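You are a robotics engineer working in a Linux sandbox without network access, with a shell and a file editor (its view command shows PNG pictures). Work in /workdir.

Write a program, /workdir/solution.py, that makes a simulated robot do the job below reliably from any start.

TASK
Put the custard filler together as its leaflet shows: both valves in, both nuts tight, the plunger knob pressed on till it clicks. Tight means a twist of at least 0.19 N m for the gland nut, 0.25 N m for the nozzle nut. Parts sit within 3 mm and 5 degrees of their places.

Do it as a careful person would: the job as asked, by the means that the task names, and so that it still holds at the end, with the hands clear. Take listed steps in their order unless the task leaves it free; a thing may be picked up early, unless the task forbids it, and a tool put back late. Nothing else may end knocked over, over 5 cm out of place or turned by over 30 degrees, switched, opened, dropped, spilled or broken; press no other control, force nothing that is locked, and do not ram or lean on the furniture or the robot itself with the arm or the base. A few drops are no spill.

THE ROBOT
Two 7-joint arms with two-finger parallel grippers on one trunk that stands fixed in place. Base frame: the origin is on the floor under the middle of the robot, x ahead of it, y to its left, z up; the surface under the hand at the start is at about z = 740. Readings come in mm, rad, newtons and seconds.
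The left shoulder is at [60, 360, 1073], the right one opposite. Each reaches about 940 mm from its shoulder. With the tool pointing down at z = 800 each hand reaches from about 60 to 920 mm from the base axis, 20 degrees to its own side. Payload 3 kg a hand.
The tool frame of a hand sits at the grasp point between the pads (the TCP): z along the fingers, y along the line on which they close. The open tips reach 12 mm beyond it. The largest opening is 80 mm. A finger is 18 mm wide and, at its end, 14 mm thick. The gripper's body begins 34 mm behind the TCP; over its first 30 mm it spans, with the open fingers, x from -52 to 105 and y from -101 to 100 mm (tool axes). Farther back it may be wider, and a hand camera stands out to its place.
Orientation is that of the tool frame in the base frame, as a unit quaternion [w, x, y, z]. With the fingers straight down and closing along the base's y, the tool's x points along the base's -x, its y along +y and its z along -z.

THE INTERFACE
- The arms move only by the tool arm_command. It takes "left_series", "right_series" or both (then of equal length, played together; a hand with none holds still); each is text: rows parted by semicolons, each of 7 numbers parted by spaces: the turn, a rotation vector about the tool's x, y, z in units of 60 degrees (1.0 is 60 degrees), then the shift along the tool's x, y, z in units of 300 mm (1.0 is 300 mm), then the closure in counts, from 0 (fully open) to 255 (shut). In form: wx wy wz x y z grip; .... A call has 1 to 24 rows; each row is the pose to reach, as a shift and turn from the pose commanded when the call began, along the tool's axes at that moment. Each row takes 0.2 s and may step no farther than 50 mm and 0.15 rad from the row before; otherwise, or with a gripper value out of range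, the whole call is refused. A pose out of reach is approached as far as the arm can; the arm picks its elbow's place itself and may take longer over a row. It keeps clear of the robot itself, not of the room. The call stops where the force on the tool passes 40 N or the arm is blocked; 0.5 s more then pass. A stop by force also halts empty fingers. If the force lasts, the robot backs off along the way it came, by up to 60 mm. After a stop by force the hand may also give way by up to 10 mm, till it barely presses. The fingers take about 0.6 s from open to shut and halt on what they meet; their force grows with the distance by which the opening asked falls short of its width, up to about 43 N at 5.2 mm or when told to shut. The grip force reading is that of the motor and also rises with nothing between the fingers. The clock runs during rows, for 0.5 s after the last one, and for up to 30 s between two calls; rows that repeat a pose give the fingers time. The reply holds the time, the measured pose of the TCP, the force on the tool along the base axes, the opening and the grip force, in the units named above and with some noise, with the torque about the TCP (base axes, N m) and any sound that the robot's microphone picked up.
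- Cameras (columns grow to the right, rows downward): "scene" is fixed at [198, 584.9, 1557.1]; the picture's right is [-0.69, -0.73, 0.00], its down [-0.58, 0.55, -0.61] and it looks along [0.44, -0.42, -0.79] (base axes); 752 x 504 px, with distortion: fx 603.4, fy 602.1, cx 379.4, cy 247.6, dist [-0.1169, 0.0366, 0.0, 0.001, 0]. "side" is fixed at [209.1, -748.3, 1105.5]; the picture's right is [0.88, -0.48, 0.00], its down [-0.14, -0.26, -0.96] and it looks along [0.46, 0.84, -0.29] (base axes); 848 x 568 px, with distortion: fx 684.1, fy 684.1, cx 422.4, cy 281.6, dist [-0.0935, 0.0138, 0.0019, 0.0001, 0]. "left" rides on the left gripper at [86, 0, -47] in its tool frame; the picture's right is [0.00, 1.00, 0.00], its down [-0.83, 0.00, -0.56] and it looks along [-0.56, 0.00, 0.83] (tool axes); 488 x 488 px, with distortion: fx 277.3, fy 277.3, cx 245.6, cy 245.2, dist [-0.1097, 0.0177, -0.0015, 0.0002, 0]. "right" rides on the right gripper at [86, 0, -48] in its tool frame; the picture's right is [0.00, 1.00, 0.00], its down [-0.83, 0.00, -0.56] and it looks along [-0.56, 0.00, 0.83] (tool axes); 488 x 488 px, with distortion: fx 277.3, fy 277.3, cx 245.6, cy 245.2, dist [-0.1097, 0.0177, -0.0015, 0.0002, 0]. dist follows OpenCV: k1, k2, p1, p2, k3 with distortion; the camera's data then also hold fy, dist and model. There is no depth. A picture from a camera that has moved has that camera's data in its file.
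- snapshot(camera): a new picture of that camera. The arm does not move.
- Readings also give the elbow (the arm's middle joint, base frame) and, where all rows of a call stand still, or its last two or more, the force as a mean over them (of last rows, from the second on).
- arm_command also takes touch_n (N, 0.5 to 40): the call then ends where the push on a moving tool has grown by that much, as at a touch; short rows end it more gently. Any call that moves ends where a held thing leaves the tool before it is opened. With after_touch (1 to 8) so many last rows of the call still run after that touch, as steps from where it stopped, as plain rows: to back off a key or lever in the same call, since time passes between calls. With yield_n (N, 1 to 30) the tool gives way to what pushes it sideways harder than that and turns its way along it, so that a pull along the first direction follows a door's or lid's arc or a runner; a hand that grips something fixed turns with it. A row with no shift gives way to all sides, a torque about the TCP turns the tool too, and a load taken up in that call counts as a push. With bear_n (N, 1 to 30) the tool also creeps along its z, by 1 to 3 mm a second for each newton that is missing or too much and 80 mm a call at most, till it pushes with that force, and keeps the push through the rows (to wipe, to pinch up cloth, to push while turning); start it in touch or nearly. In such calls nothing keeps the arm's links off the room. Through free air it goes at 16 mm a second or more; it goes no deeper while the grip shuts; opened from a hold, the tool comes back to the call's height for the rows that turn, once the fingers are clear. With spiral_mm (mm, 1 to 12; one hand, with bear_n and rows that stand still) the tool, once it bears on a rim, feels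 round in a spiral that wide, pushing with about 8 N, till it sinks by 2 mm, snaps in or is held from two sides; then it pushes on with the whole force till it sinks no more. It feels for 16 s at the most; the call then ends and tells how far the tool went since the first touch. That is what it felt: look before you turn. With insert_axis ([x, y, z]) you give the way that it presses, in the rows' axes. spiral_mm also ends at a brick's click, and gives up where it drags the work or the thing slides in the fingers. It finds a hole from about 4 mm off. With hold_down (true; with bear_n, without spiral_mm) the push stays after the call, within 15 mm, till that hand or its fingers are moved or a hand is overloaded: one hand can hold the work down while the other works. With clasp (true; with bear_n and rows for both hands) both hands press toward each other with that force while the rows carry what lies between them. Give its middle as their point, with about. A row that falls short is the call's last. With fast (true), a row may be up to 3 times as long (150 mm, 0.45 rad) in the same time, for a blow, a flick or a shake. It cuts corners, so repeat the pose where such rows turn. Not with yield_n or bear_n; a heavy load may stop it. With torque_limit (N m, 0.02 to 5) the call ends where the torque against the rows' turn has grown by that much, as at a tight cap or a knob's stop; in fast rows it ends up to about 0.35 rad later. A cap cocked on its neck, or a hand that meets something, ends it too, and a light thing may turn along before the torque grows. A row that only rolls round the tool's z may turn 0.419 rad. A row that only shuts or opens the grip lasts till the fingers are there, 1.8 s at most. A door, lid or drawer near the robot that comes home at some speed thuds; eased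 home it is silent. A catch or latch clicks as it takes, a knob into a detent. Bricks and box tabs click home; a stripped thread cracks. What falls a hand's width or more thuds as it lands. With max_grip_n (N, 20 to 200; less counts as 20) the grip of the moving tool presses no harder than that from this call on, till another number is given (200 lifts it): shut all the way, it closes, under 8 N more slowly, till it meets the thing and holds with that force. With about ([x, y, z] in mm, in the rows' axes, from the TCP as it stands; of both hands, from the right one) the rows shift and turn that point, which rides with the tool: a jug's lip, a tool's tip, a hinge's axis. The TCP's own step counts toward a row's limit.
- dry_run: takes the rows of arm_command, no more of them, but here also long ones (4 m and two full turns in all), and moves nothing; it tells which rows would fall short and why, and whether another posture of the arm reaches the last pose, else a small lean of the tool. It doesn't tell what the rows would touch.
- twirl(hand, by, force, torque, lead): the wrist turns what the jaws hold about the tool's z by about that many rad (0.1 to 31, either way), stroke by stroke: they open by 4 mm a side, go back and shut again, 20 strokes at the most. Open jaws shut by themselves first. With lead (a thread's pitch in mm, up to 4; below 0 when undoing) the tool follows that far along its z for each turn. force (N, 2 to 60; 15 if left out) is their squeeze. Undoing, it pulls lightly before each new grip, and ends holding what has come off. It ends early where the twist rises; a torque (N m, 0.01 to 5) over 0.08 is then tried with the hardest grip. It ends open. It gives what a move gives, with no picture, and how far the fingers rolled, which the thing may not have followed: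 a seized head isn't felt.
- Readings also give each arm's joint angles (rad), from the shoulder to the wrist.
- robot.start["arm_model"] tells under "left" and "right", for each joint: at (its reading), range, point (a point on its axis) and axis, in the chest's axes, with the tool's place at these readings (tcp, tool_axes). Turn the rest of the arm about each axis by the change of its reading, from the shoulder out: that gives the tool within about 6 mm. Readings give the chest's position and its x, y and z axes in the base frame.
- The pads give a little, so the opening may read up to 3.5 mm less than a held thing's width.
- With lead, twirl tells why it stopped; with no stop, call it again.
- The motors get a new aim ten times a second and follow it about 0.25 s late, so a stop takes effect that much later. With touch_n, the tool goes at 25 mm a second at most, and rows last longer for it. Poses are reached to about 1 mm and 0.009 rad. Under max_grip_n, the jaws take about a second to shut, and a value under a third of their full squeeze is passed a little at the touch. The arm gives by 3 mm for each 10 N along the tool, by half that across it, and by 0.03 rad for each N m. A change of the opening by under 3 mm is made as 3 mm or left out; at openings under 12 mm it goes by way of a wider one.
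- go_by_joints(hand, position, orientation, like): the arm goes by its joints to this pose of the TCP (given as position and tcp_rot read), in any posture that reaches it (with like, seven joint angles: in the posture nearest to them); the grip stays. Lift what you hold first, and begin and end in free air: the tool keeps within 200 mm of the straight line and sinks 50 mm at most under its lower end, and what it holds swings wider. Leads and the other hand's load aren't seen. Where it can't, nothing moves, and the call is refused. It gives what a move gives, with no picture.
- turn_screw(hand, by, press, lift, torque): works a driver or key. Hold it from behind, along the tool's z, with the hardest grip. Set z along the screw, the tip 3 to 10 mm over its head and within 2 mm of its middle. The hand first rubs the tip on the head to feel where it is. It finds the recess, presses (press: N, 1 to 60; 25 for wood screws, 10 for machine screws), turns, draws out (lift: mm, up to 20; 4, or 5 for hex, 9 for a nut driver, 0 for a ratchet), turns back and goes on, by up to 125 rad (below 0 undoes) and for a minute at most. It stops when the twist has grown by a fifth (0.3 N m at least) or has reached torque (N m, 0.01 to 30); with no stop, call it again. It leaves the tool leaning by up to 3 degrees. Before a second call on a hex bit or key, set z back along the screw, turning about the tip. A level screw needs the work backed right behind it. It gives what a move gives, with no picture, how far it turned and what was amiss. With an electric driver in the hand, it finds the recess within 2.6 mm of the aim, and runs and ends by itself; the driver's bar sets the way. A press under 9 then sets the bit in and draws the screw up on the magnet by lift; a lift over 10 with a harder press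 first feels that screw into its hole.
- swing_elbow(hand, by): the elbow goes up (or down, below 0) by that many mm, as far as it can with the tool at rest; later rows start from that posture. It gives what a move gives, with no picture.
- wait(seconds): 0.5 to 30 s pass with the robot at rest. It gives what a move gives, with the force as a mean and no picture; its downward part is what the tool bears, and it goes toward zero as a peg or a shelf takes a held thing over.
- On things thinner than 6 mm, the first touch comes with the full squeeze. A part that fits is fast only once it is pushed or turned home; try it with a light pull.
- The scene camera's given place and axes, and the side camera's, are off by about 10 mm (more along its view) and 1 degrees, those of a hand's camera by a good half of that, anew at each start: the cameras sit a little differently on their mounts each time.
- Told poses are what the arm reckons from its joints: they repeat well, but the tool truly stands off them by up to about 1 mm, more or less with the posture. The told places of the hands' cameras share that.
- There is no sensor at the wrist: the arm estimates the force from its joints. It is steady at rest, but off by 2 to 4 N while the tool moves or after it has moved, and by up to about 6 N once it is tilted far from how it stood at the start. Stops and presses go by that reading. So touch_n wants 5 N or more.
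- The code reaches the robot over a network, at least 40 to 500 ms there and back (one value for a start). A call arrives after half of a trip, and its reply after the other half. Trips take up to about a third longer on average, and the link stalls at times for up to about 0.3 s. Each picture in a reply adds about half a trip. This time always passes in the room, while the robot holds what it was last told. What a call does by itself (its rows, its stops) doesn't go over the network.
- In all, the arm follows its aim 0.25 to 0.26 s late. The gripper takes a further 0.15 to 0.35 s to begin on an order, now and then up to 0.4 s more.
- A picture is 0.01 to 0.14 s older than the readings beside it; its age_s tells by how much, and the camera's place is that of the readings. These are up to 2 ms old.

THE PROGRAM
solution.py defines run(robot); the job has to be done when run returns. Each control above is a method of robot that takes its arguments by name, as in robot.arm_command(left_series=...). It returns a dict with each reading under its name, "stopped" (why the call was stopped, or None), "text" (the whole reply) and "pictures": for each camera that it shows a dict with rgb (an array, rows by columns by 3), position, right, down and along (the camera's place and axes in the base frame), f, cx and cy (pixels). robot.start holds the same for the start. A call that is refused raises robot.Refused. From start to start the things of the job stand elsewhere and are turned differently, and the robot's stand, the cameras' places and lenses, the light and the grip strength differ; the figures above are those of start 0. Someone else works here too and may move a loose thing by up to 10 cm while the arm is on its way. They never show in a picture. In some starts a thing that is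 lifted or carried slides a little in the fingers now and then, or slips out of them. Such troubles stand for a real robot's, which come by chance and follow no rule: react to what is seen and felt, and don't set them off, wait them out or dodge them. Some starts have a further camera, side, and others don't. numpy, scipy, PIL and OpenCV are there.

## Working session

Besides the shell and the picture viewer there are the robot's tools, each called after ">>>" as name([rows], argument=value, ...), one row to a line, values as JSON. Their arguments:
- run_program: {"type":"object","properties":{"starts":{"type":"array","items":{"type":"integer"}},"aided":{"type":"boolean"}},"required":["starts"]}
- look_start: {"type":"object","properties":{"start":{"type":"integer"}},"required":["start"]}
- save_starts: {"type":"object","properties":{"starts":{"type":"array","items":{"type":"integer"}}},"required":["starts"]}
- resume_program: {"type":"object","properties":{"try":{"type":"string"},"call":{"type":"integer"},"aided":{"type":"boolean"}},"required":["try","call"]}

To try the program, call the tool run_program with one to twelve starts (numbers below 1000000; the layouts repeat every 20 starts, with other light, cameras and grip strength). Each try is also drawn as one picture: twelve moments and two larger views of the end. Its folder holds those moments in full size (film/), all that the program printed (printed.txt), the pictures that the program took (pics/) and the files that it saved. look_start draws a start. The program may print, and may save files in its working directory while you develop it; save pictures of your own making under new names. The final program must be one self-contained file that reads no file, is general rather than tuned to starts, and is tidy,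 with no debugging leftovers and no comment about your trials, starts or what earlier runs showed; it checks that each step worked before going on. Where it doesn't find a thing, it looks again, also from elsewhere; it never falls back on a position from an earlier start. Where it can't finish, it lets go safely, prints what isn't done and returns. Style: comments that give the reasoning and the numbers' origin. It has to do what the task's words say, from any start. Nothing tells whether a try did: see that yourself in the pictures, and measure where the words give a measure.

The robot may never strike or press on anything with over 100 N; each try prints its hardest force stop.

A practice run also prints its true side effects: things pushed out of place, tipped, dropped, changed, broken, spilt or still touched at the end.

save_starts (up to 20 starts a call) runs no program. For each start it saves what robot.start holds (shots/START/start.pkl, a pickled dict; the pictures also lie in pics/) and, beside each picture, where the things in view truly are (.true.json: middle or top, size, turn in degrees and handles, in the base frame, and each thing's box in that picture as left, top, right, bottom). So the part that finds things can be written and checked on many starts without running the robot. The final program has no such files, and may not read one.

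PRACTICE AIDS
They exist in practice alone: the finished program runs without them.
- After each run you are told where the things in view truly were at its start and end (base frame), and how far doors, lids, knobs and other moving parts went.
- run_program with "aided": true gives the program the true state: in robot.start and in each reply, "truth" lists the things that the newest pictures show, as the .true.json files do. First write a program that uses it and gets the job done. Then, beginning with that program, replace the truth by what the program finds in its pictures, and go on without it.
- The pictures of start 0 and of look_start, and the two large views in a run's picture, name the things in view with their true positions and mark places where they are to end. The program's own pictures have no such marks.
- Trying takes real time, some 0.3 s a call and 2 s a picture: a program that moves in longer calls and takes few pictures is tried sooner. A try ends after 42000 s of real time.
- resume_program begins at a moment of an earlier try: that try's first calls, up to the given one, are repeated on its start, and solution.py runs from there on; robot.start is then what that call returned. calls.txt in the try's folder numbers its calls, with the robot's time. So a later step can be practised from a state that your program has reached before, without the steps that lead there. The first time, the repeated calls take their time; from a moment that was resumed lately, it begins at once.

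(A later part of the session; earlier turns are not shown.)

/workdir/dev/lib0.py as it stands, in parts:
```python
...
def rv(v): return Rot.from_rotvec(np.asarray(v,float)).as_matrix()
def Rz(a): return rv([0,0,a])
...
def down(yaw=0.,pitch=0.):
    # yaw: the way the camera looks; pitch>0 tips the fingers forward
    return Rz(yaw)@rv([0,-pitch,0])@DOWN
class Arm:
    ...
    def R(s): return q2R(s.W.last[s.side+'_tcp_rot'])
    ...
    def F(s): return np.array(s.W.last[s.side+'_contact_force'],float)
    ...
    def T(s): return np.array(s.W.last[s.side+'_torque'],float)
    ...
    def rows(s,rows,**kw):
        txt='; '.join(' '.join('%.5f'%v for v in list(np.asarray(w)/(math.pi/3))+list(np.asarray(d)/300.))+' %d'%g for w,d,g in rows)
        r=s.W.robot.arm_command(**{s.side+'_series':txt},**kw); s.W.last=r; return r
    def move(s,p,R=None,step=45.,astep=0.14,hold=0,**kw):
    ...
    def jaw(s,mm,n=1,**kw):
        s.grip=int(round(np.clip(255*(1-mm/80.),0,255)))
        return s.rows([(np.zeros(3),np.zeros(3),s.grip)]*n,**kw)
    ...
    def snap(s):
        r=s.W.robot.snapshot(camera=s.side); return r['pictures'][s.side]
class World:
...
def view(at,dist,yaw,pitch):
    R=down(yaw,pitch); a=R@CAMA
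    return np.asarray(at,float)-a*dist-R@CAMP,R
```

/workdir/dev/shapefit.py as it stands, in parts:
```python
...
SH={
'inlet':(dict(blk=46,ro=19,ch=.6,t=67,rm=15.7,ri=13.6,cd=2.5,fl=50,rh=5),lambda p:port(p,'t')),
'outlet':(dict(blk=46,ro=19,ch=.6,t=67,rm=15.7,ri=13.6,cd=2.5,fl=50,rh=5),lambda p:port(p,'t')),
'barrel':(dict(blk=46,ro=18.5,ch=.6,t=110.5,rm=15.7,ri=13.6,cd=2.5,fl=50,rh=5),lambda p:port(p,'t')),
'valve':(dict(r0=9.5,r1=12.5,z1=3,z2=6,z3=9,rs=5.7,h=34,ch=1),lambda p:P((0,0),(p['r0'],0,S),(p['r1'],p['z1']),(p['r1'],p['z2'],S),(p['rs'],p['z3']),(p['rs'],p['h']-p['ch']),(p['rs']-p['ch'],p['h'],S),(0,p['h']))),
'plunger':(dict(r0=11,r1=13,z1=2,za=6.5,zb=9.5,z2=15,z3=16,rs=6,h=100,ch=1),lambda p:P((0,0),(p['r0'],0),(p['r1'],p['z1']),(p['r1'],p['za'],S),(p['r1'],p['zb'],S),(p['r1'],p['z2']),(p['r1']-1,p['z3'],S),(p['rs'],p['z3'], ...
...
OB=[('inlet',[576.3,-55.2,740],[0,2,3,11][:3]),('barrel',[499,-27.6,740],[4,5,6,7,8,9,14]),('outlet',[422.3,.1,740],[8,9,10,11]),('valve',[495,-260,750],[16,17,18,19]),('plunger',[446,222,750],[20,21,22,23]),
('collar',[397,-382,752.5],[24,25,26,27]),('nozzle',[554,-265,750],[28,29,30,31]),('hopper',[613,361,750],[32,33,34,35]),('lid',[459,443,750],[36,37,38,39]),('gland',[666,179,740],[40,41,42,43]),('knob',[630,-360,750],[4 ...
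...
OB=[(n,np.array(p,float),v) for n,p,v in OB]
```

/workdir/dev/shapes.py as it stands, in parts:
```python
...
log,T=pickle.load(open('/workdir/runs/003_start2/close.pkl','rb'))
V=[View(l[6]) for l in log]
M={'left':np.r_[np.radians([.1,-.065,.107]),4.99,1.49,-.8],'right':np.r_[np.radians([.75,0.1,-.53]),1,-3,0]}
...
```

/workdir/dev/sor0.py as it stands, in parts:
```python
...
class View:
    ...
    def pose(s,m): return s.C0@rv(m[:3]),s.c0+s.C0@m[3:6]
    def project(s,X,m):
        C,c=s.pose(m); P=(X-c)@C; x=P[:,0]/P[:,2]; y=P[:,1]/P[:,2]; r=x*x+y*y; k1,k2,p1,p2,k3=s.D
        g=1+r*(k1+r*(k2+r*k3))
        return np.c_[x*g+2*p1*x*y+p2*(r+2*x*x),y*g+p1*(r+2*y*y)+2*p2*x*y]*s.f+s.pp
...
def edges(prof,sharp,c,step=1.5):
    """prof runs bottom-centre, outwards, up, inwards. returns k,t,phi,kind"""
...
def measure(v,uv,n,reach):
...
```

```bash
cd /workdir/dev; cat >> shapefit.py <<'E'
RO={n:np.eye(3) for n,_,_ in OB}
RO['collar']=Rz(math.radians(89))@rv([math.pi/2,0,0])
cen={n:p.copy() for n,p,_ in OB}
cen['collar']=cen['collar']-RO['collar'][:,2]*7.5
par={n:dict(SH[n][0]) for n in SH}
dv={i:np.zeros(3) for i in range(52)}
def draw(name,i,k=4,half=70):
    v=V[i]; m=M[log[i][2]]; prof,sh=SH[name][1](par[name]); c=(v.pose(m)[1]-cen[name]-dv[i])@RO[name]
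    E=edges(prof,sh,c,1.5); uv=v.project(pts(prof,E)[0]@RO[name].T+cen[name]+dv[i],m)
    o=(uv.min(0)+uv.max(0))/2; half=int(max(np.ptp(uv,axis=0).max()/2+8,20)); k=190/half
    A=np.array([[-k,0,190+k*o[0]],[0,-k,190+k*o[1]]]); im=cv2.warpAffine(v.rgb[:,:,::-1],A,(380,380),flags=cv2.INTER_CUBIC)
    for p in np.c_[uv,np.ones(len(uv))]@A.T: cv2.circle(im,(int(p[0]*16),int(p[1]*16)),14,(255,255,0),-1,cv2.LINE_AA,4)
    return im
def fit(names,reach,shape,mount,sv=0.0):
    data=[]
    for n,_,vs in OB:
        if n not in names: continue
        prof,sh=SH[n][1](par[n])
        for i in vs:
            v=V[i]; m=M[log[i][2]]; R=RO[n]; o=cen[n]+dv[i]; E=edges(prof,sh,(v.pose(m)[1]-o)@R,2.0); X,Tn=pts(prof,E)
            uv=v.project(X@R.T+o,m); t=v.project((X+.1*Tn)@R.T+o,m)-uv; t/=np.linalg.norm(t,axis=1,keepdims=True); nn=np.c_[t[:,1],-t[:,0]]
            off,w=measure(v,uv,nn,reach); w=w*((uv>5)&(uv<482)).all(1)
            data.append((n,i,E,nn,uv+nn*off[:,None],w))
    keys=[(n,k) for n in names for k in par[n]] if shape else []; vs=sorted({d[1] for d in data}) if sv else []
    def unpack(x):
        k=0; m={}
        for s in M: m[s]=M[s]+(x[k:k+6]*[.01,.01,.01,1,1,1] if mount else 0); k+=6
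        c={}
        for n in names: c[n]=cen[n]+x[k:k+3]*[1,1,0 if n!='collar' else 1]; k+=3
        p={n:dict(par[n]) for n in names}
        for n,a in keys: p[n][a]+=x[k]; k+=1
        d=dict(dv)
        for i in vs: d[i]=dv[i]+x[k:k+3]; k+=3
        return m,c,p,d
    def res(x):
        m,c,p,d=unpack(x); prof={n:SH[n][1](p[n])[0] for n in names}
        r=[w*((V[i].project(pts(prof[n],E)[0]@RO[n].T+c[n]+d[i],m[log[i][2]])-q)*nn).sum(1) for n,i,E,nn,q,w in data]
        r=np.concatenate(r); s=reach/5; r=np.sign(r)*s*np.sqrt(np.log1p((r/s)**2))
        return np.concatenate([r,x*.05,[(p[n][a]-SH[n][0][a])*.3 for n,a in keys]]+[d[i]/sv for i in vs])
    r=least_squares(res,np.zeros(12+3*len(names)+len(keys)+3*len(vs)),max_nfev=6,diff_step=None); m,c,p,d=unpack(r.x)
    M.update(m); cen.update(c); par.update(p); dv.update(d); return np.sqrt(np.mean(r.fun**2))
if __name__=='__main__':
    easy=['inlet','barrel','outlet','valve','lid','gland','knob','nut','collar']
    for reach in (14,10,8,6,4): print(fit(easy,reach,False,True),M)
    for reach in (4,3,2,2): print(fit(easy,reach,True,True),M)
    hard=['plunger','nozzle','hopper']
    for reach in (6,4): print(fit(hard,reach,False,False))
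    for reach in (4,3,2,2): print(fit(hard,reach,True,False))
    for n in SH: print(n,cen[n],{k:round(float(v),2) for k,v in par[n].items()})
    pickle.dump((M,cen,par,dv),open('shape.pkl','wb'))
    ims=[draw(n,i) for n,_,vs in OB for i in (vs[0],vs[-1] if n not in('barrel','inlet') else vs[2+(n=='barrel')])]
    cv2.imwrite('../pics/s0.png',np.vstack([np.hstack(ims[i*6:i*6+6]) for i in range(4)]))
E
time python3 shapefit.py
```

```text
[(0, 'filler pump base'), (4, 'filler pump base'), (8, 'filler pump base'), (12, 'poppet valve'), (16, 'poppet valve'), (20, 'pump plunger'), (24, 'dose collar'), (28, 'filling nozzle'), (32, 'custard hopper'), (36, 'hopper lid'), (40, 'gland nut'), (44, 'plunger knob'), (48, 'nozzle nut')]
2.0078945313725516 {'left': array([ 0.  , -0.  ,  0.01,  4.77,  1.84, -4.32]), 'right': array([ 0.01,  0.01, -0.01,  0.34, -2.87, -2.34])}
1.5296729610957214 {'left': array([ 0.  , -0.  ,  0.01,  4.83,  2.09, -4.72]), 'right': array([ 0.01,  0.01, -0.01,  0.26, -3.14, -2.29])}
1.284382671683045 {'left': array([ 0.  , -0.  ,  0.01,  4.78,  2.31, -4.68]), 'right': array([ 0.01,  0.01, -0.01,  0.14, -3.37, -2.24])}
1.0083332101837676 {'left': array([ 0.01, -0.  ,  0.01,  4.8 ,  2.49, -4.6 ]), 'right': array([ 0.01,  0.01, -0.01, -0.05, -3.52, -2.11])}
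0.7479092447307213 {'left': array([ 0.01, -0.  ,  0.01,  4.64,  2.55, -4.36]), 'right': array([ 0.  ,  0.01, -0.01, -0.2 , -3.65, -2.03])}
0.6207346926679335 {'left': array([ 0.  , -0.  ,  0.01,  4.39,  2.02, -1.2 ]), 'right': array([ 0.01,  0.01, -0.01, -0.17, -3.33,  0.38])}
0.4979725518209985 {'left': array([ 0.  , -0.  ,  0.  ,  4.39,  2.14, -0.97]), 'right': array([ 0.01,  0.01, -0.01, -0.19, -3.24,  0.79])}
0.37041751591737293 {'left': array([-0.  , -0.  ,  0.  ,  4.47,  1.96, -1.05]), 'right': array([ 0.01,  0.01, -0.01, -0.32, -3.28,  0.46])}
0.3659173136962712 {'left': array([-0.  , -0.  ,  0.  ,  4.48,  1.99, -1.1 ]), 'right': array([ 0.01,  0.01, -0.01, -0.48, -3.29,  0.19])}
0.9402613016016438
0.6945853661267957
0.5826041548560097
0.4748536562471405
0.3543860911338366
0.3479598785214942
inlet [577.18 -55.19 740.  ] {'blk': 48.03, 'ro': 18.01, 'ch': 0.56, 't': 66.11, 'rm': 14.36, 'ri': 14.04, 'cd': -0.92, 'fl': 49.27, 'rh': 4.75}
outlet [422.6   -0.28 740.  ] {'blk': 48.74, 'ro': 18.05, 'ch': -0.8, 't': 66.96, 'rm': 14.55, 'ri': 13.37, 'cd': -1.03, 'fl': 50.14, 'rh': 4.73}
barrel [499.5 -28.2 740. ] {'blk': 48.92, 'ro': 17.88, 'ch': 0.8, 't': 109.94, 'rm': 15.94, 'ri': 14.28, 'cd': 1.49, 'fl': 49.94, 'rh': 5.0}
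valve [ 495.57 -259.87  750.  ] {'r0': 9.86, 'r1': 12.35, 'z1': 3.31, 'z2': 7.07, 'z3': 9.02, 'rs': 5.71, 'h': 33.67, 'ch': 0.39}
plunger [446.4  222.55 750.  ] {'r0': 11.09, 'r1': 12.91, 'z1': 3.0, 'za': 8.79, 'zb': 8.8, 'z2': 18.25, 'z3': 16.52, 'rs': 5.92, 'h': 100.0, 'ch': 1.07}
collar [ 389.45 -381.68  752.98] {'ro': 12.24, 'ri': 7.3, 'h': 14.35}
nozzle [ 554.16 -264.66  750.  ] {'r0': 11.06, 'z1': 6.69, 'rf': 17.27, 'z2': 9.7, 'rb': 11.83, 'z3': 22.35, 'r4': 10.96, 'z4': 29.68, 'r5': 4.0, 'z5': 49.3, 'rt': 2.47, 'h': 77.89, 'ri': 1.97}
hopper [613.14 361.07 750.  ] {'r0': 23.34, 'z1': 17.67, 'z2': 34.83, 'ro': 28.86, 'r2': 28.98, 'h': 131.99, 'ri': 26.33, 'la': 47.0, 'lb': 70.0, 'lc': 93.0}
lid [459.1  442.75 750.  ] {'r0': 22.81, 'z1': 7.0, 'ro': 29.3, 'z2': 10.31, 'r3': 27.48, 'z3': 11.02, 'rk': 9.83, 'h': 29.08, 'ch': 1.93}
gland [666.12 179.35 740.  ] {'ro': 23.07, 'ri': 6.36, 'h': 17.21}
nut [ 499.39 -392.89  750.  ] {'ro': 23.14, 'ri': 12.41, 'h': 16.79}
knob [ 630.88 -359.47  750.  ] {'rh': 11.06, 'z1': 13.0, 'r2': 20.27, 'z2': 17.0, 'ro': 21.54, 'z3': 21.16, 'z4': 25.86, 'r5': 19.61, 'z5': 29.47, 'r6': 12.84, 'h': 32.49}
real	0m19.201s
user	0m27.901s
sys	0m0.280s
```

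View /workdir/pics/s0.png

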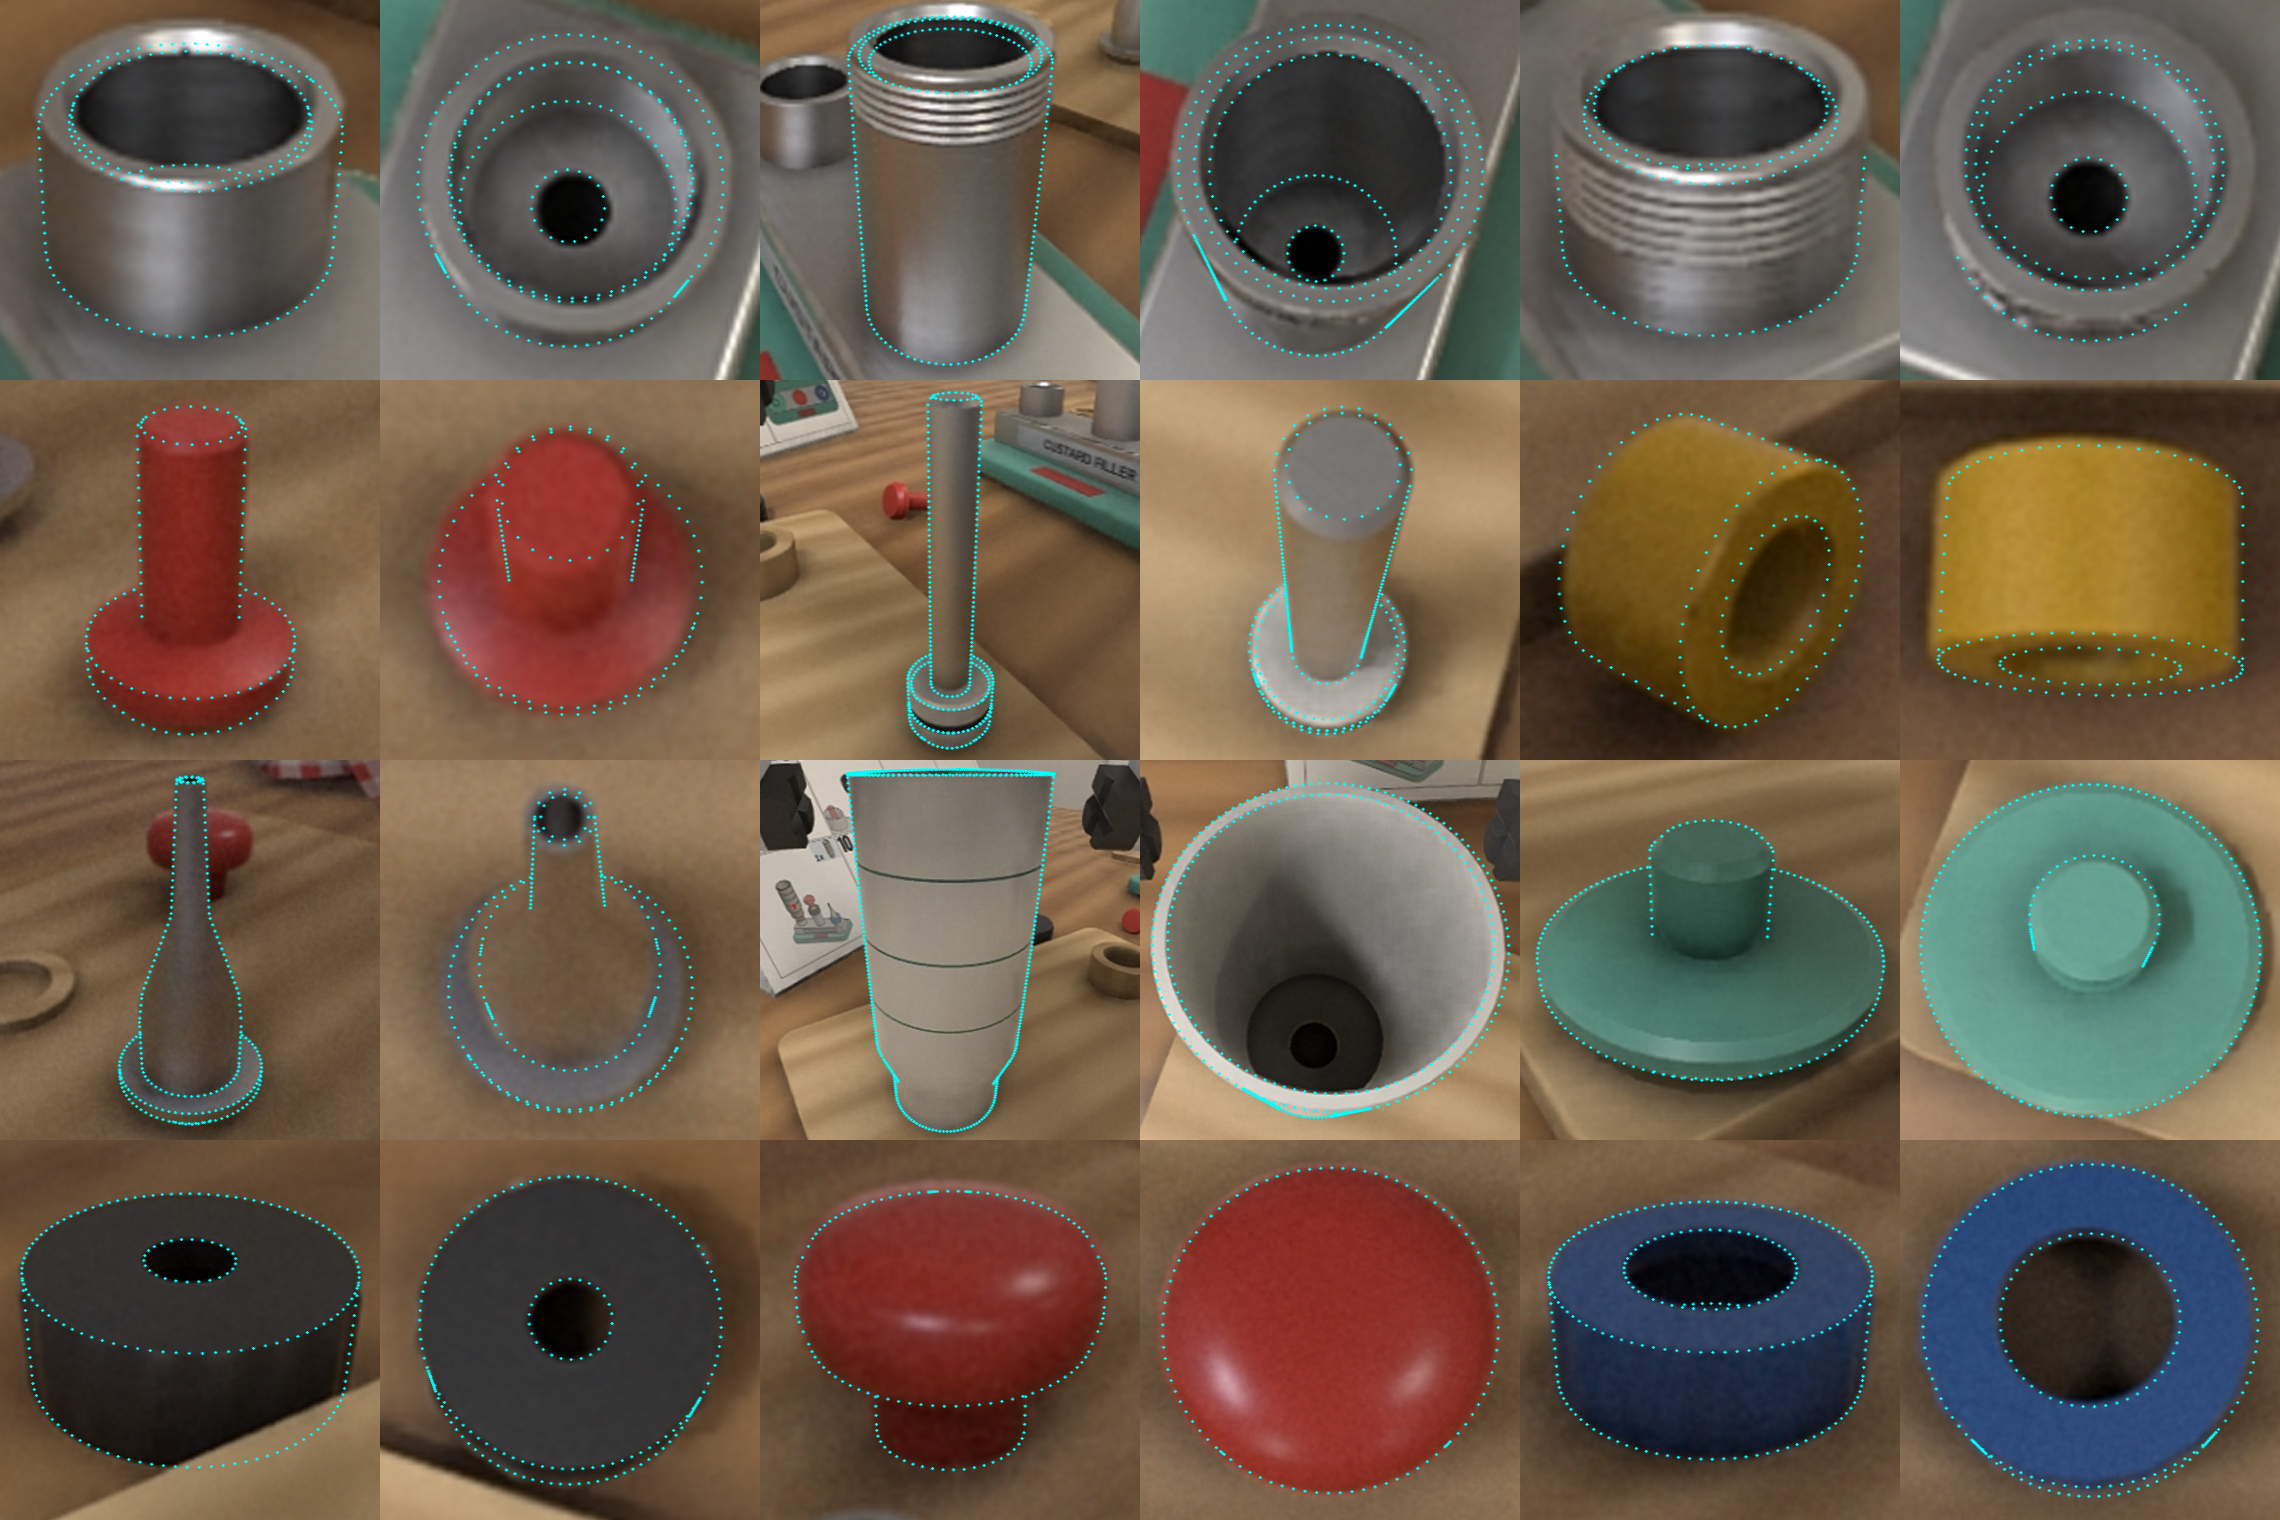

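```bash
cd /workdir; cat > dev/e3.py <<'E'
def run(robot):
    W=World(robot); L=W.L; Rr=W.Rt; log=[]
    Rr.move([450,-400,1050],down())
    # the left hand is the subject; the right camera looks at it from the side
    L.move([520,90,1080],down()); L.jaw(50)
    p,R=view([520,90,1120],230,math.radians(90),math.radians(52))
    r=Rr.move([p[0],p[1]-120,p[2]],R); r=Rr.move(p,R,hold=2); print(p,Rr.p,r['stopped'])
    for yaw,pitch,roll in ((0,0,0),(45,0,0),(90,0,0),(135,0,0),(180,0,0),(90,0,0),(0,0,0),(-45,0,0),(-90,0,0),(0,0,-45),(0,0,-80)):
        Rl=rv([math.radians(roll),0,0])@down(math.radians(-yaw))
        r=L.move(np.array([520,90,1120])+Rl@[0,0,40],Rl,hold=2); print(yaw,roll,L.p,L.q,r['stopped'])
        log.append((L.p,L.R,L.snap(),Rr.snap()))
    pickle.dump(log,open('grip.pkl','wb'))
E
cat dev/lib0.py dev/e3.py > solution.py
```

```text
(no output)
```

>>> run_program(starts=[2])

```text
start 2: the program ran to its end; ended at 39 s after 38 calls; force stops 0; side effects: none; picture: runs/004_start2/film.png
truly, at the start (base frame, mm): filler pump base middle [500.0, -28.0, 796.0], turned 160.0 degrees; poppet valve middle [587.0, 89.0, 750.0], turned 166.0 degrees; poppet valve middle [495.0, -260.0, 767.0], turned -90.0 degrees; pump plunger middle [446.0, 222.0, 800.0], turned 157.0 degrees; dose collar middle [397.0, -382.0, 753.0], turned 89.0 degrees; filling nozzle middle [554.0, -265.0, 789.0], turned -52.0 degrees; custard hopper middle [613.0, 361.0, 816.0], turned 128.0 degrees; hopper lid middle [459.0, 443.0, 764.0], turned -174.0 degrees; gland nut middle [666.0, 179.0, 748.0], turned 118.0 degrees; plunger knob middle [630.0, -360.0, 766.0], turned -90.0 degrees; nozzle nut middle [499.0, -393.0, 758.0], turned 23.0 degrees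; nozzle board middle [555.0, -330.0, 747.0], turned -90.0 degrees; hopper board middle [532.0, 308.0, 755.0], turned -108.0 degrees; filler leaflet middle [870.0, 173.0, 873.0], turned -84.0 degrees
truly, at the end (base frame, mm): filler pump base middle [500.0, -28.0, 796.0], turned 160.0 degrees; poppet valve middle [587.0, 89.0, 750.0], turned 166.0 degrees; poppet valve middle [495.0, -260.0, 767.0], turned -90.0 degrees; pump plunger middle [446.0, 222.0, 800.0], turned 157.0 degrees; dose collar middle [397.0, -382.0, 753.0], turned 89.0 degrees; filling nozzle middle [554.0, -265.0, 789.0], turned -52.0 degrees; custard hopper middle [613.0, 361.0, 816.0], turned 128.0 degrees; hopper lid middle [459.0, 443.0, 764.0], turned -174.0 degrees; gland nut middle [666.0, 179.0, 748.0], turned 118.0 degrees; plunger knob middle [630.0, -360.0, 766.0], turned -90.0 degrees; nozzle nut middle [499.0, -393.0, 758.0], turned 23.0 degrees; hopper board middle [532.0, 308.0, 755.0], turned -108.0 degrees
[ 520.          -49.45843533 1174.84682106] [ 521.   -49.6 1174.3] None
0 0 [ 520.1   89.8 1080. ] [ 0.365 -0.049  0.164  2.101  0.007  1.089  0.525] None
45 0 [ 519.9   89.8 1080.1] [ 0.377 -0.052  0.152  2.108  0.014  1.079 -0.264] None
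90 0 [ 519.9   90.3 1080.1] [ 0.389 -0.049  0.14   2.103  0.007  1.089 -1.051] None
135 0 [ 520.    90.5 1080.2] [ 0.401 -0.049  0.127  2.103  0.005  1.089 -1.822] None
180 0 [ 520.    90.2 1079.8] [ 0.414 -0.045  0.115  2.1    0.009  1.093 -2.616] None
90 0 [ 520.    89.2 1079.7] [ 0.377 -0.047  0.154  2.101  0.007  1.087 -1.045] None
0 0 [ 519.8   90.5 1080.1] [ 0.335 -0.052  0.19   2.108  0.016  1.082  0.522] None
-45 0 [ 520.1   89.9 1080.2] [ 0.316 -0.049  0.213  2.101  0.009  1.089  1.306] None
-90 0 [ 520.4   90.3 1079.6] [-0.082 -0.059  0.6    2.103  0.042  1.086  2.075] None
0 -45 [ 519.8   61.1 1091.5] [ 0.164 -0.122  0.243  2.279  1.014  0.911 -0.223] None
0 -80 [ 520.    51.  1113.3] [ 0.15  -0.058  0.133  2.34   1.627  1.248 -0.693] None
```

```bash
cd /workdir/dev; cat > gripview.py <<'E'
from shapes import *
M=pickle.load(open('shape.pkl','rb'))[0]
G=pickle.load(open('../runs/004_start2/grip.pkl','rb'))
def plane(i,ax,ay,off,xr,yr,k=3):
    p,R,_,pic=G[i]; v=View(pic)
    a,b=np.meshgrid(np.arange(*xr,1/k),np.arange(*yr,1/k)); X=np.zeros((a.size,3))+off; X[:,ax]=a.ravel(); X[:,ay]=b.ravel()
    im=cv2.remap(v.rgb,v.project(X@R.T+p,M['right']).reshape(*a.shape,2).astype(np.float32),None,cv2.INTER_CUBIC)[:,:,::-1].copy()
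    for x in range(-200,200,20):
        cv2.line(im,(int((x-xr[0])*k),0),(int((x-xr[0])*k),2000),(0,200,0) if x else (0,0,255),1); cv2.putText(im,str(x),(int((x-xr[0])*k)+2,12),0,.4,(0,255,255),1)
        cv2.line(im,(0,int((x-yr[0])*k)),(2000,int((x-yr[0])*k)),(0,200,0) if x else (0,0,255),1); cv2.putText(im,str(x),(2,int((x-yr[0])*k)-2),0,.4,(0,255,255),1)
    return im
a=[plane(0,0,2,0,(-110,130),(-160,20)),plane(2,1,2,[-20,0,0],(-120,120),(-160,20))]
b=[plane(8,1,2,[20,0,0],(-120,120),(-160,20)),plane(10,0,1,[0,0,-34],(-110,130),(-110,70))]
cv2.imwrite('../pics/g1.png',np.vstack([np.hstack(a),np.hstack(b)]))
ims=[np.ascontiguousarray(g[3]['rgb'][::-1,::-1,::-1][100:400,94:394]) for g in G]; ims=[cv2.resize(ims[i],(450,450),interpolation=cv2.INTER_CUBIC) for i in (1,3,7,9,4,10)]
cv2.imwrite('../pics/g0.png',np.vstack([np.hstack(ims[:3]),np.hstack(ims[3:])]))
E
python3 gripview.py
```

```text
(no output)
```

View /workdir/pics/g1.png

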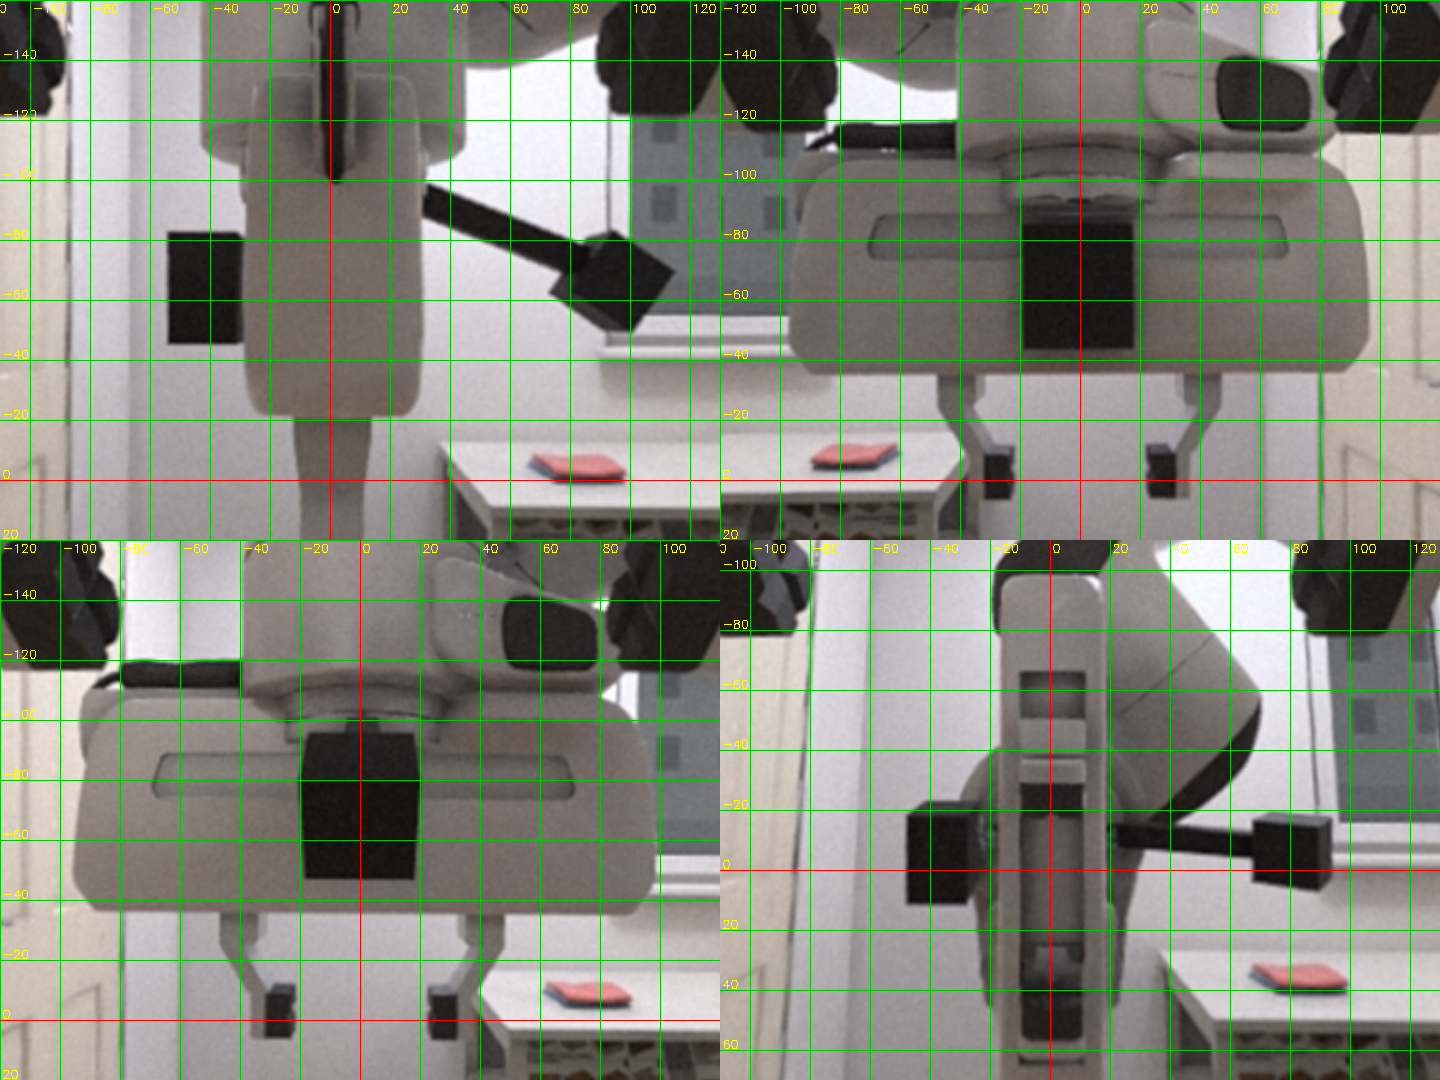

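View /workdir/pics/g0.png

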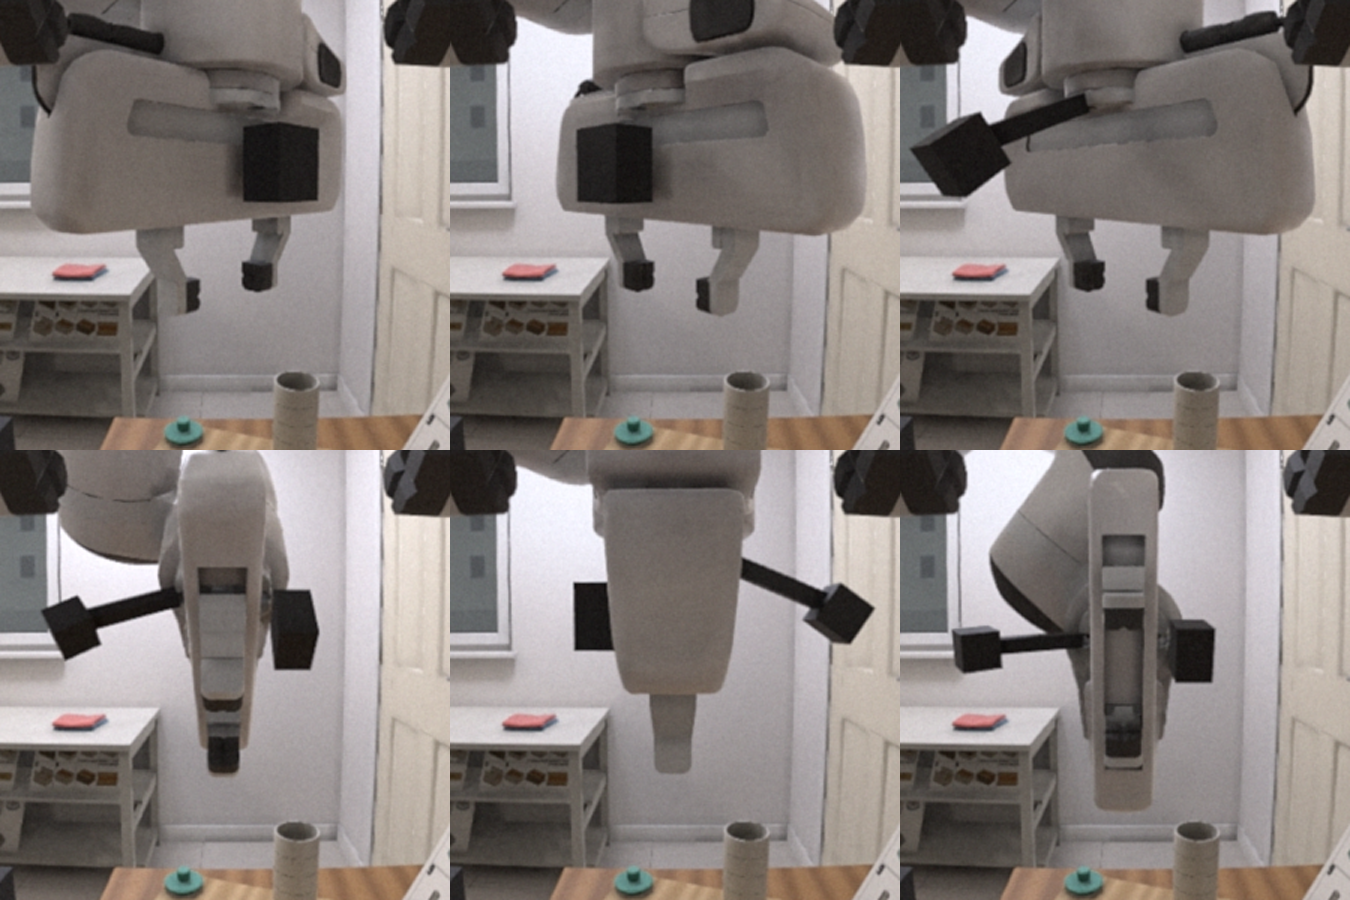

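```bash
cd /workdir; cat > dev/aid.py <<'E'
np.set_printoptions(suppress=True,precision=2,linewidth=200)
KNOWN=('clock','left_','right_','chest','left joints','right joints')
def say(A,tag,r=None):
    r=r or A.W.last
    extra=[l for l in r['text'].split('\n') if not l.startswith(KNOWN)]
    print(tag,'t=%.1f'%r['clock'],A.p,'F',A.F,'T',A.T,'w',A.width,'g',r[A.side+'_finger_force'],r['stopped'] or '',' | '.join(extra))
def truth(W,name,cam='scene'):
    r=W.robot.snapshot(camera=cam); o=[t for t in r['truth'] if name in t['name']]
    for t in o: print('   TRUE',t['name'],t['centre'],t['yaw'],t['tilt'],{k:v for k,v in t.items() if k not in('name','centre','yaw','tilt','size','foot_top_z')})
    return o
def goto(A,p,R=None,**kw):
    r=A.move(p,R,**kw); return A.move(p,R,hold=1)
def port(b,k): return np.array(b['centre'][:2]+[740.])+Rz(math.radians(b['yaw']))@[82.*k,0,0]
Z=np.array([0,0,1.])
E
cat > dev/e4.py <<'E'
def run(robot):
    W=World(robot); L=W.L; A=W.Rt; T=robot.start['truth']
    g=lambda n:[t for t in T if n in t['name']]
    foot=lambda t:np.array(t['centre'][:2]+[t['foot_top_z'][0]])
    L.move([400,420,1080],down())
    out=port(g('base')[0],1); noz=foot(g('filling nozzle')[0]); val=foot(min(g('valve'),key=lambda t:t['centre'][1]))
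    # palm on the nozzle's tip
    goto(A,noz+Z*90,down()); say(A,'over nozzle')
    A.move(noz+Z*15,step=4,touch_n=5); say(A,'palm touch'); robot.wait(seconds=.5); A.move(A.p,hold=2); say(A,'rest')
    goto(A,noz+Z*120); A.jaw(0); say(A,'shut')
    goto(A,[470,-330,790]); A.move([470,-330,740],step=3,touch_n=5); say(A,'tips on board'); A.move(A.p,hold=2); say(A,'rest')
    A.move(A.p+Z*120); A.jaw(35)
    goto(A,val+Z*120); goto(A,val+Z*32); say(A,'at valve'); A.jaw(0,max_grip_n=20); say(A,'gripped'); A.move(val+Z*140); say(A,'lifted'); truth(W,'valve','right')
    goto(A,out+Z*150); goto(A,out+Z*108); A.move(out+Z*78,step=2,touch_n=5); say(A,'valve in'); truth(W,'valve','right')
    A.move(A.p+Z*1); A.jaw(30); A.move(out+Z*170); truth(W,'valve','right')
    goto(A,noz+Z*170); goto(A,noz+Z*62); A.jaw(0); say(A,'gripped nozzle'); A.move(noz+Z*170); say(A,'lifted'); truth(W,'filling','right')
    goto(A,out+Z*180); goto(A,out+Z*150); A.move(out+Z*115,step=2,touch_n=5); say(A,'nozzle in'); truth(W,'filling','right')
    A.jaw(30); A.move(out+Z*200); truth(W,'filling','right')
E
cat dev/lib0.py dev/aid.py dev/e4.py > solution.py
```

```text
(no output)
```

>>> run_program(starts=[19], aided=true)

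```text
start 19: the program ran to its end; ended at 65 s after 48 calls; force stops 1, the hardest at 40 N; side effects: none; picture: runs/005_start19/film.png
truly, at the start (base frame, mm): filler pump base middle [575.0, -20.0, 796.0], turned -90.0 degrees; poppet valve middle [603.0, 163.0, 767.0], turned -24.0 degrees; poppet valve middle [573.0, -303.0, 767.0], turned 142.0 degrees; pump plunger middle [671.0, 221.0, 800.0], turned -79.0 degrees; dose collar middle [436.0, -406.0, 757.0], turned 67.0 degrees; filling nozzle middle [518.0, -265.0, 789.0], turned -125.0 degrees; custard hopper middle [593.0, 289.0, 816.0], turned 61.0 degrees; hopper lid middle [458.0, 56.0, 754.0], turned 53.0 degrees; gland nut middle [485.0, 186.0, 758.0], turned -121.0 degrees; plunger knob middle [603.0, -410.0, 766.0], turned 91.0 degrees; nozzle nut middle [526.0, -415.0, 758.0], turned -171.0 degrees; nozzle board middle [551.0, -332.0, 747.0], turned -92.0 degrees; hopper board middle [564.0, 302.0, 755.0], turned -107.0 degrees; filler leaflet middle [883.0, 208.0, 873.0], turned -86.0 degrees
truly, at the end (base frame, mm): filler pump base middle [575.0, -20.0, 796.0], turned -90.0 degrees; poppet valve middle [603.0, 163.0, 767.0], turned -24.0 degrees; poppet valve middle [575.0, -102.0, 821.0], turned 142.0 degrees; pump plunger middle [671.0, 221.0, 800.0], turned -79.0 degrees; dose collar middle [436.0, -406.0, 757.0], turned 67.0 degrees; filling nozzle middle [576.0, -102.0, 852.0], turned -125.0 degrees; custard hopper middle [593.0, 289.0, 816.0], turned 61.0 degrees; hopper lid middle [458.0, 56.0, 754.0], turned 53.0 degrees; gland nut middle [485.0, 186.0, 758.0], turned -121.0 degrees; plunger knob middle [603.0, -410.0, 766.0], turned 91.0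 degrees; nozzle nut middle [526.0, -415.0, 758.0], turned -171.0 degrees; nozzle board middle [551.0, -332.0, 747.0], turned -92.0 degrees; hopper board middle [564.0, 302.0, 755.0], turned -107.0 degrees; filler leaflet middle [883.0, 208.0, 873.0], turned -86.0 degrees
d its limit at 40 N (the readings are from after the stop); the commanded pose is now the measured one stops so far: 1, the hardest at 40 N | stopped in row 11 (right hand): the force on the tool passed its limit at 40 N (the readings are from after the stop); the commanded pose is now the measured one
rest t=22.2 [ 470.9 -329.5  762.6] F [-0.9  0.1 -0.8] T [-0.2   0.04 -0.07] w 0.0 g 0.1  stops so far: 1, the hardest at 40 N
at valve t=29.5 [ 572.8 -303.1  781.1] F [ 0.2  0.  -0.5] T [-0.03  0.23 -0.18] w 35.0 g 0.0  stops so far: 1, the hardest at 40 N
gripped t=31.8 [ 572.8 -303.1  781.1] F [ 0.2  0.1 -0.6] T [-0.04  0.23 -0.16] w 11.3 g 17.0  stops so far: 1, the hardest at 40 N
lifted t=33.1 [ 572.4 -303.2  889.7] F [ 0.3  0.8 -1.1] T [-0.12  0.08 -0.08] w 11.3 g 17.3  stops so far: 1, the hardest at 40 N
   TRUE poppet valve [603.0, 163.0, 767.0] -24.0 0 {}
   TRUE poppet valve [573.0, -303.0, 876.0] 142.0 0 {}
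valve in t=40.8 [ 574.8 -101.7  835. ] F [-0.2  0.4 -0.3] T [-0.11  0.    0.  ] w 11.3 g 16.7 stopped in row 9 (right hand): the force on the tool changed by as much as was asked; the commanded pose now lies on the row's line, as far along as the tool got stops so far: 1, the hardest at 40 N | stopped in row 9 (right hand): the force on the tool changed by as much as was asked; the commanded pose now lies on the row's line, as far along as the tool got
   TRUE poppet valve [603.0, 163.0, 767.0] -24.0 0 {}
   TRUE poppet valve [575.0, -102.0, 821.0] 142.0 0 {}
   TRUE poppet valve [603.0, 163.0, 767.0] -24.0 0 {}
   TRUE poppet valve [575.0, -103.0, 822.0] 142.0 0 {}
gripped nozzle t=51.9 [ 518.  -265.3  812.2] F [-0.4  0.9 -1.2] T [-0.07  0.11 -0.09] w 6.7 g 36.8  stops so far: 1, the hardest at 40 N
lifted t=53.2 [ 517.1 -265.   919.5] F [-0.2  1.1 -1. ] T [-0.27  0.17 -0.13] w 6.7 g 36.7  stops so far: 1, the hardest at 40 N
   TRUE filling nozzle [517.0, -265.0, 896.0] -125.0 0 {}
nozzle in t=62.3 [ 575.4 -102.1  875.9] F [0.1 0.1 0.8] T [-0.17  0.1  -0.03] w 6.7 g 36.9 stopped in row 9 (right hand): the force on the tool changed by as much as was asked; the commanded pose now lies on the row's line, as far along as the tool got stops so far: 1, the hardest at 40 N | stopped in row 9 (right hand): the force on the tool changed by as much as was asked; the commanded pose now lies on the row's line, as far along as the tool got
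   TRUE filling nozzle [576.0, -102.0, 853.0] -125.0 0 {}
   TRUE filling nozzle [576.0, -102.0, 852.0] -125.0 0 {}
```

```bash
cd /workdir; head -6 runs/005_start19/printed.txt | cut -c1-330; ls runs/005_start19/pics | grep png; tail -32 runs/005_start19/calls.txt | tr '\n' ';'; python3 - <<'E'
import cv2,numpy as np,glob
fs=sorted(glob.glob('/workdir/runs/005_start19/pics/*right.png'))[1:]
ims=[cv2.imread(f)[::-1,::-1][:330,80:410] for f in fs]
cv2.imwrite('/workdir/pics/a.png',np.hstack(ims))
E
```

```text
over nozzle t=5.4 [ 518.6 -265.5  840.9] F [ 0.   0.5 -0.1] T [-0.17  0.11 -0.07] w 79.9 g 0.0  
palm touch t=8.9 [ 518.3 -265.2  793.6] F [0.  0.2 0. ] T [-0.13  0.05 -0.06] w 79.9 g 0.1 stopped in row 14 (right hand): the force on the tool changed by as much as was asked; the commanded pose now lies on the row's line, as far along as the tool got stopped in row 14 (right hand): the force on the tool changed by as much as 
rest t=11.4 [ 518.3 -265.1  793.6] F [ 0.   0.3 -0.1] T [-0.12  0.05 -0.04] w 79.9 g 0.0  
shut t=15.5 [ 517.4 -264.9  870.1] F [-1.   0.3  0.3] T [-0.19  0.03 -0.04] w 0.0 g 34.0  
tips on board t=20.9 [ 470.9 -329.5  762.5] F [-0.7  0.  -0.9] T [-0.19  0.04 -0.06] w 10.1 g 0.1 stopped in row 11 (right hand): the force on the tool passed its limit at 40 N (the readings are from after the stop); the commanded pose is now the measured one stops so far: 1, the hardest at 40 N | stopped in row 11 (right hand):
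rest t=22.2 [ 470.9 -329.5  762.6] F [-0.9  0.1 -0.8] T [-0.2   0.04 -0.07] w 0.0 g 0.1  stops so far: 1, the hardest at 40 N
000_left.png
000_right.png
000_scene.png
000_side.png
028_right.png
035_right.png
040_right.png
048_right.png
056_right.png
059_right.png
17 27.2 s arm_command;18 28.4 s arm_command;19 29.5 s arm_command;20 31.8 s arm_command;21 33.1 s arm_command;22 33.3 s snapshot;23 35.1 s arm_command;24 36.3 s arm_command;25 37.2 s arm_command;26 38.3 s arm_command;27 40.8 s arm_command;28 41.0 s snapshot;29 42.0 s arm_command;30 43.1 s arm_command;31 44.2 s arm_command;32 44.5 s snapshot;33 46.1 s arm_command;34 47.2 s arm_command;35 48.5 s arm_command;36 49.6 s arm_command;37 51.9 s arm_command;38 53.2 s arm_command;39 53.5 s snapshot;40 55.8 s arm_command;41 57.7 s arm_command;42 58.6 s arm_command;43 59.7 s arm_command;44 62.3 s arm_command;45 62.5 s snapshot;46 63.9 s arm_command;47 65.0 s arm_command;48 65.3 s snapshot;
```

View /workdir/pics/a.png

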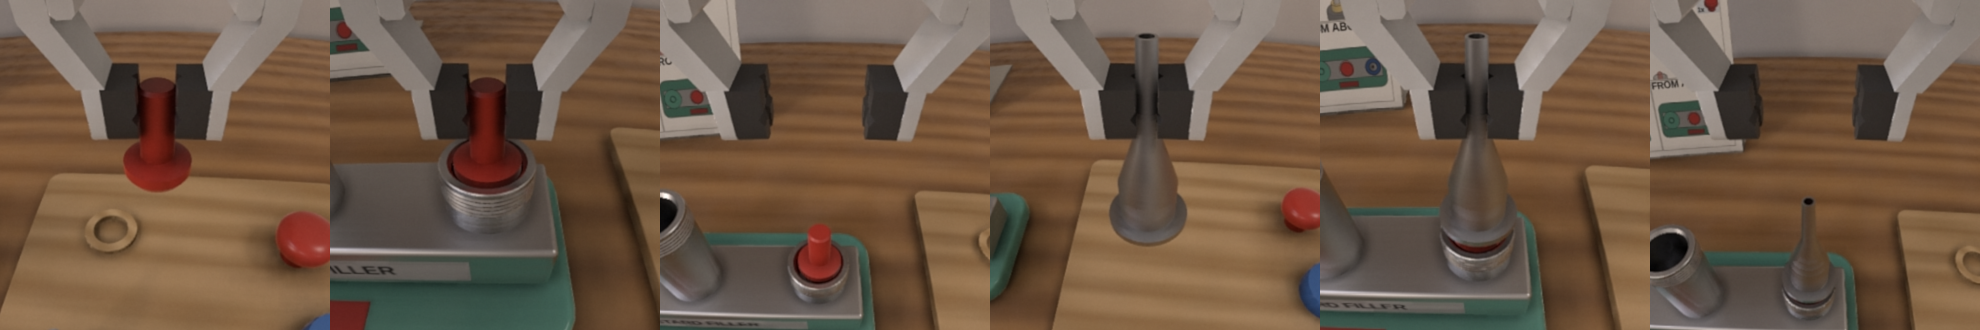

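```bash
cd /workdir; python3 - <<'E'
s=open('dev/aid.py').read()
s=s.replace("if not l.startswith(KNOWN)]","if not l.startswith(KNOWN+('stops so far','stopped'))]").replace("r['stopped'] or ''","(r['stopped'] or '')[:110]")
s+='''
def hold(A,n=3,**kw): return A.rows([(np.zeros(3),np.zeros(3),A.grip)]*n,**kw)
def rel(A,d,n=1,hold=0,**kw):
    d=A.R.T@np.asarray(d,float); rows=[(np.zeros(3),d*(i+1)/n,A.grip) for i in range(n)]
    return A.rows(rows+[rows[-1]]*hold,**kw)
'''
open('dev/aid.py','w').write(s)
E
cat > dev/e5.py <<'E'
def run(robot):
    W=World(robot); L=W.L; A=W.Rt; A.grip=255
    hold(A,max_grip_n=200); say(A,'s')
    for i in range(16):
        rel(A,-Z*1.5,2,hold=3); say(A,'push'); t=[t for t in robot.snapshot(camera='right')['truth'] if 'valve' in t['name']]; print('    ',t[-1]['centre'],t[-1]['tilt'])
        if A.F[2]>27: break
    rel(A,Z*3,2); A.jaw(30); rel(A,Z*50,3);truth(W,'valve','right')
E
cat dev/lib0.py dev/aid.py dev/e5.py > solution.py
```

```text
(no output)
```

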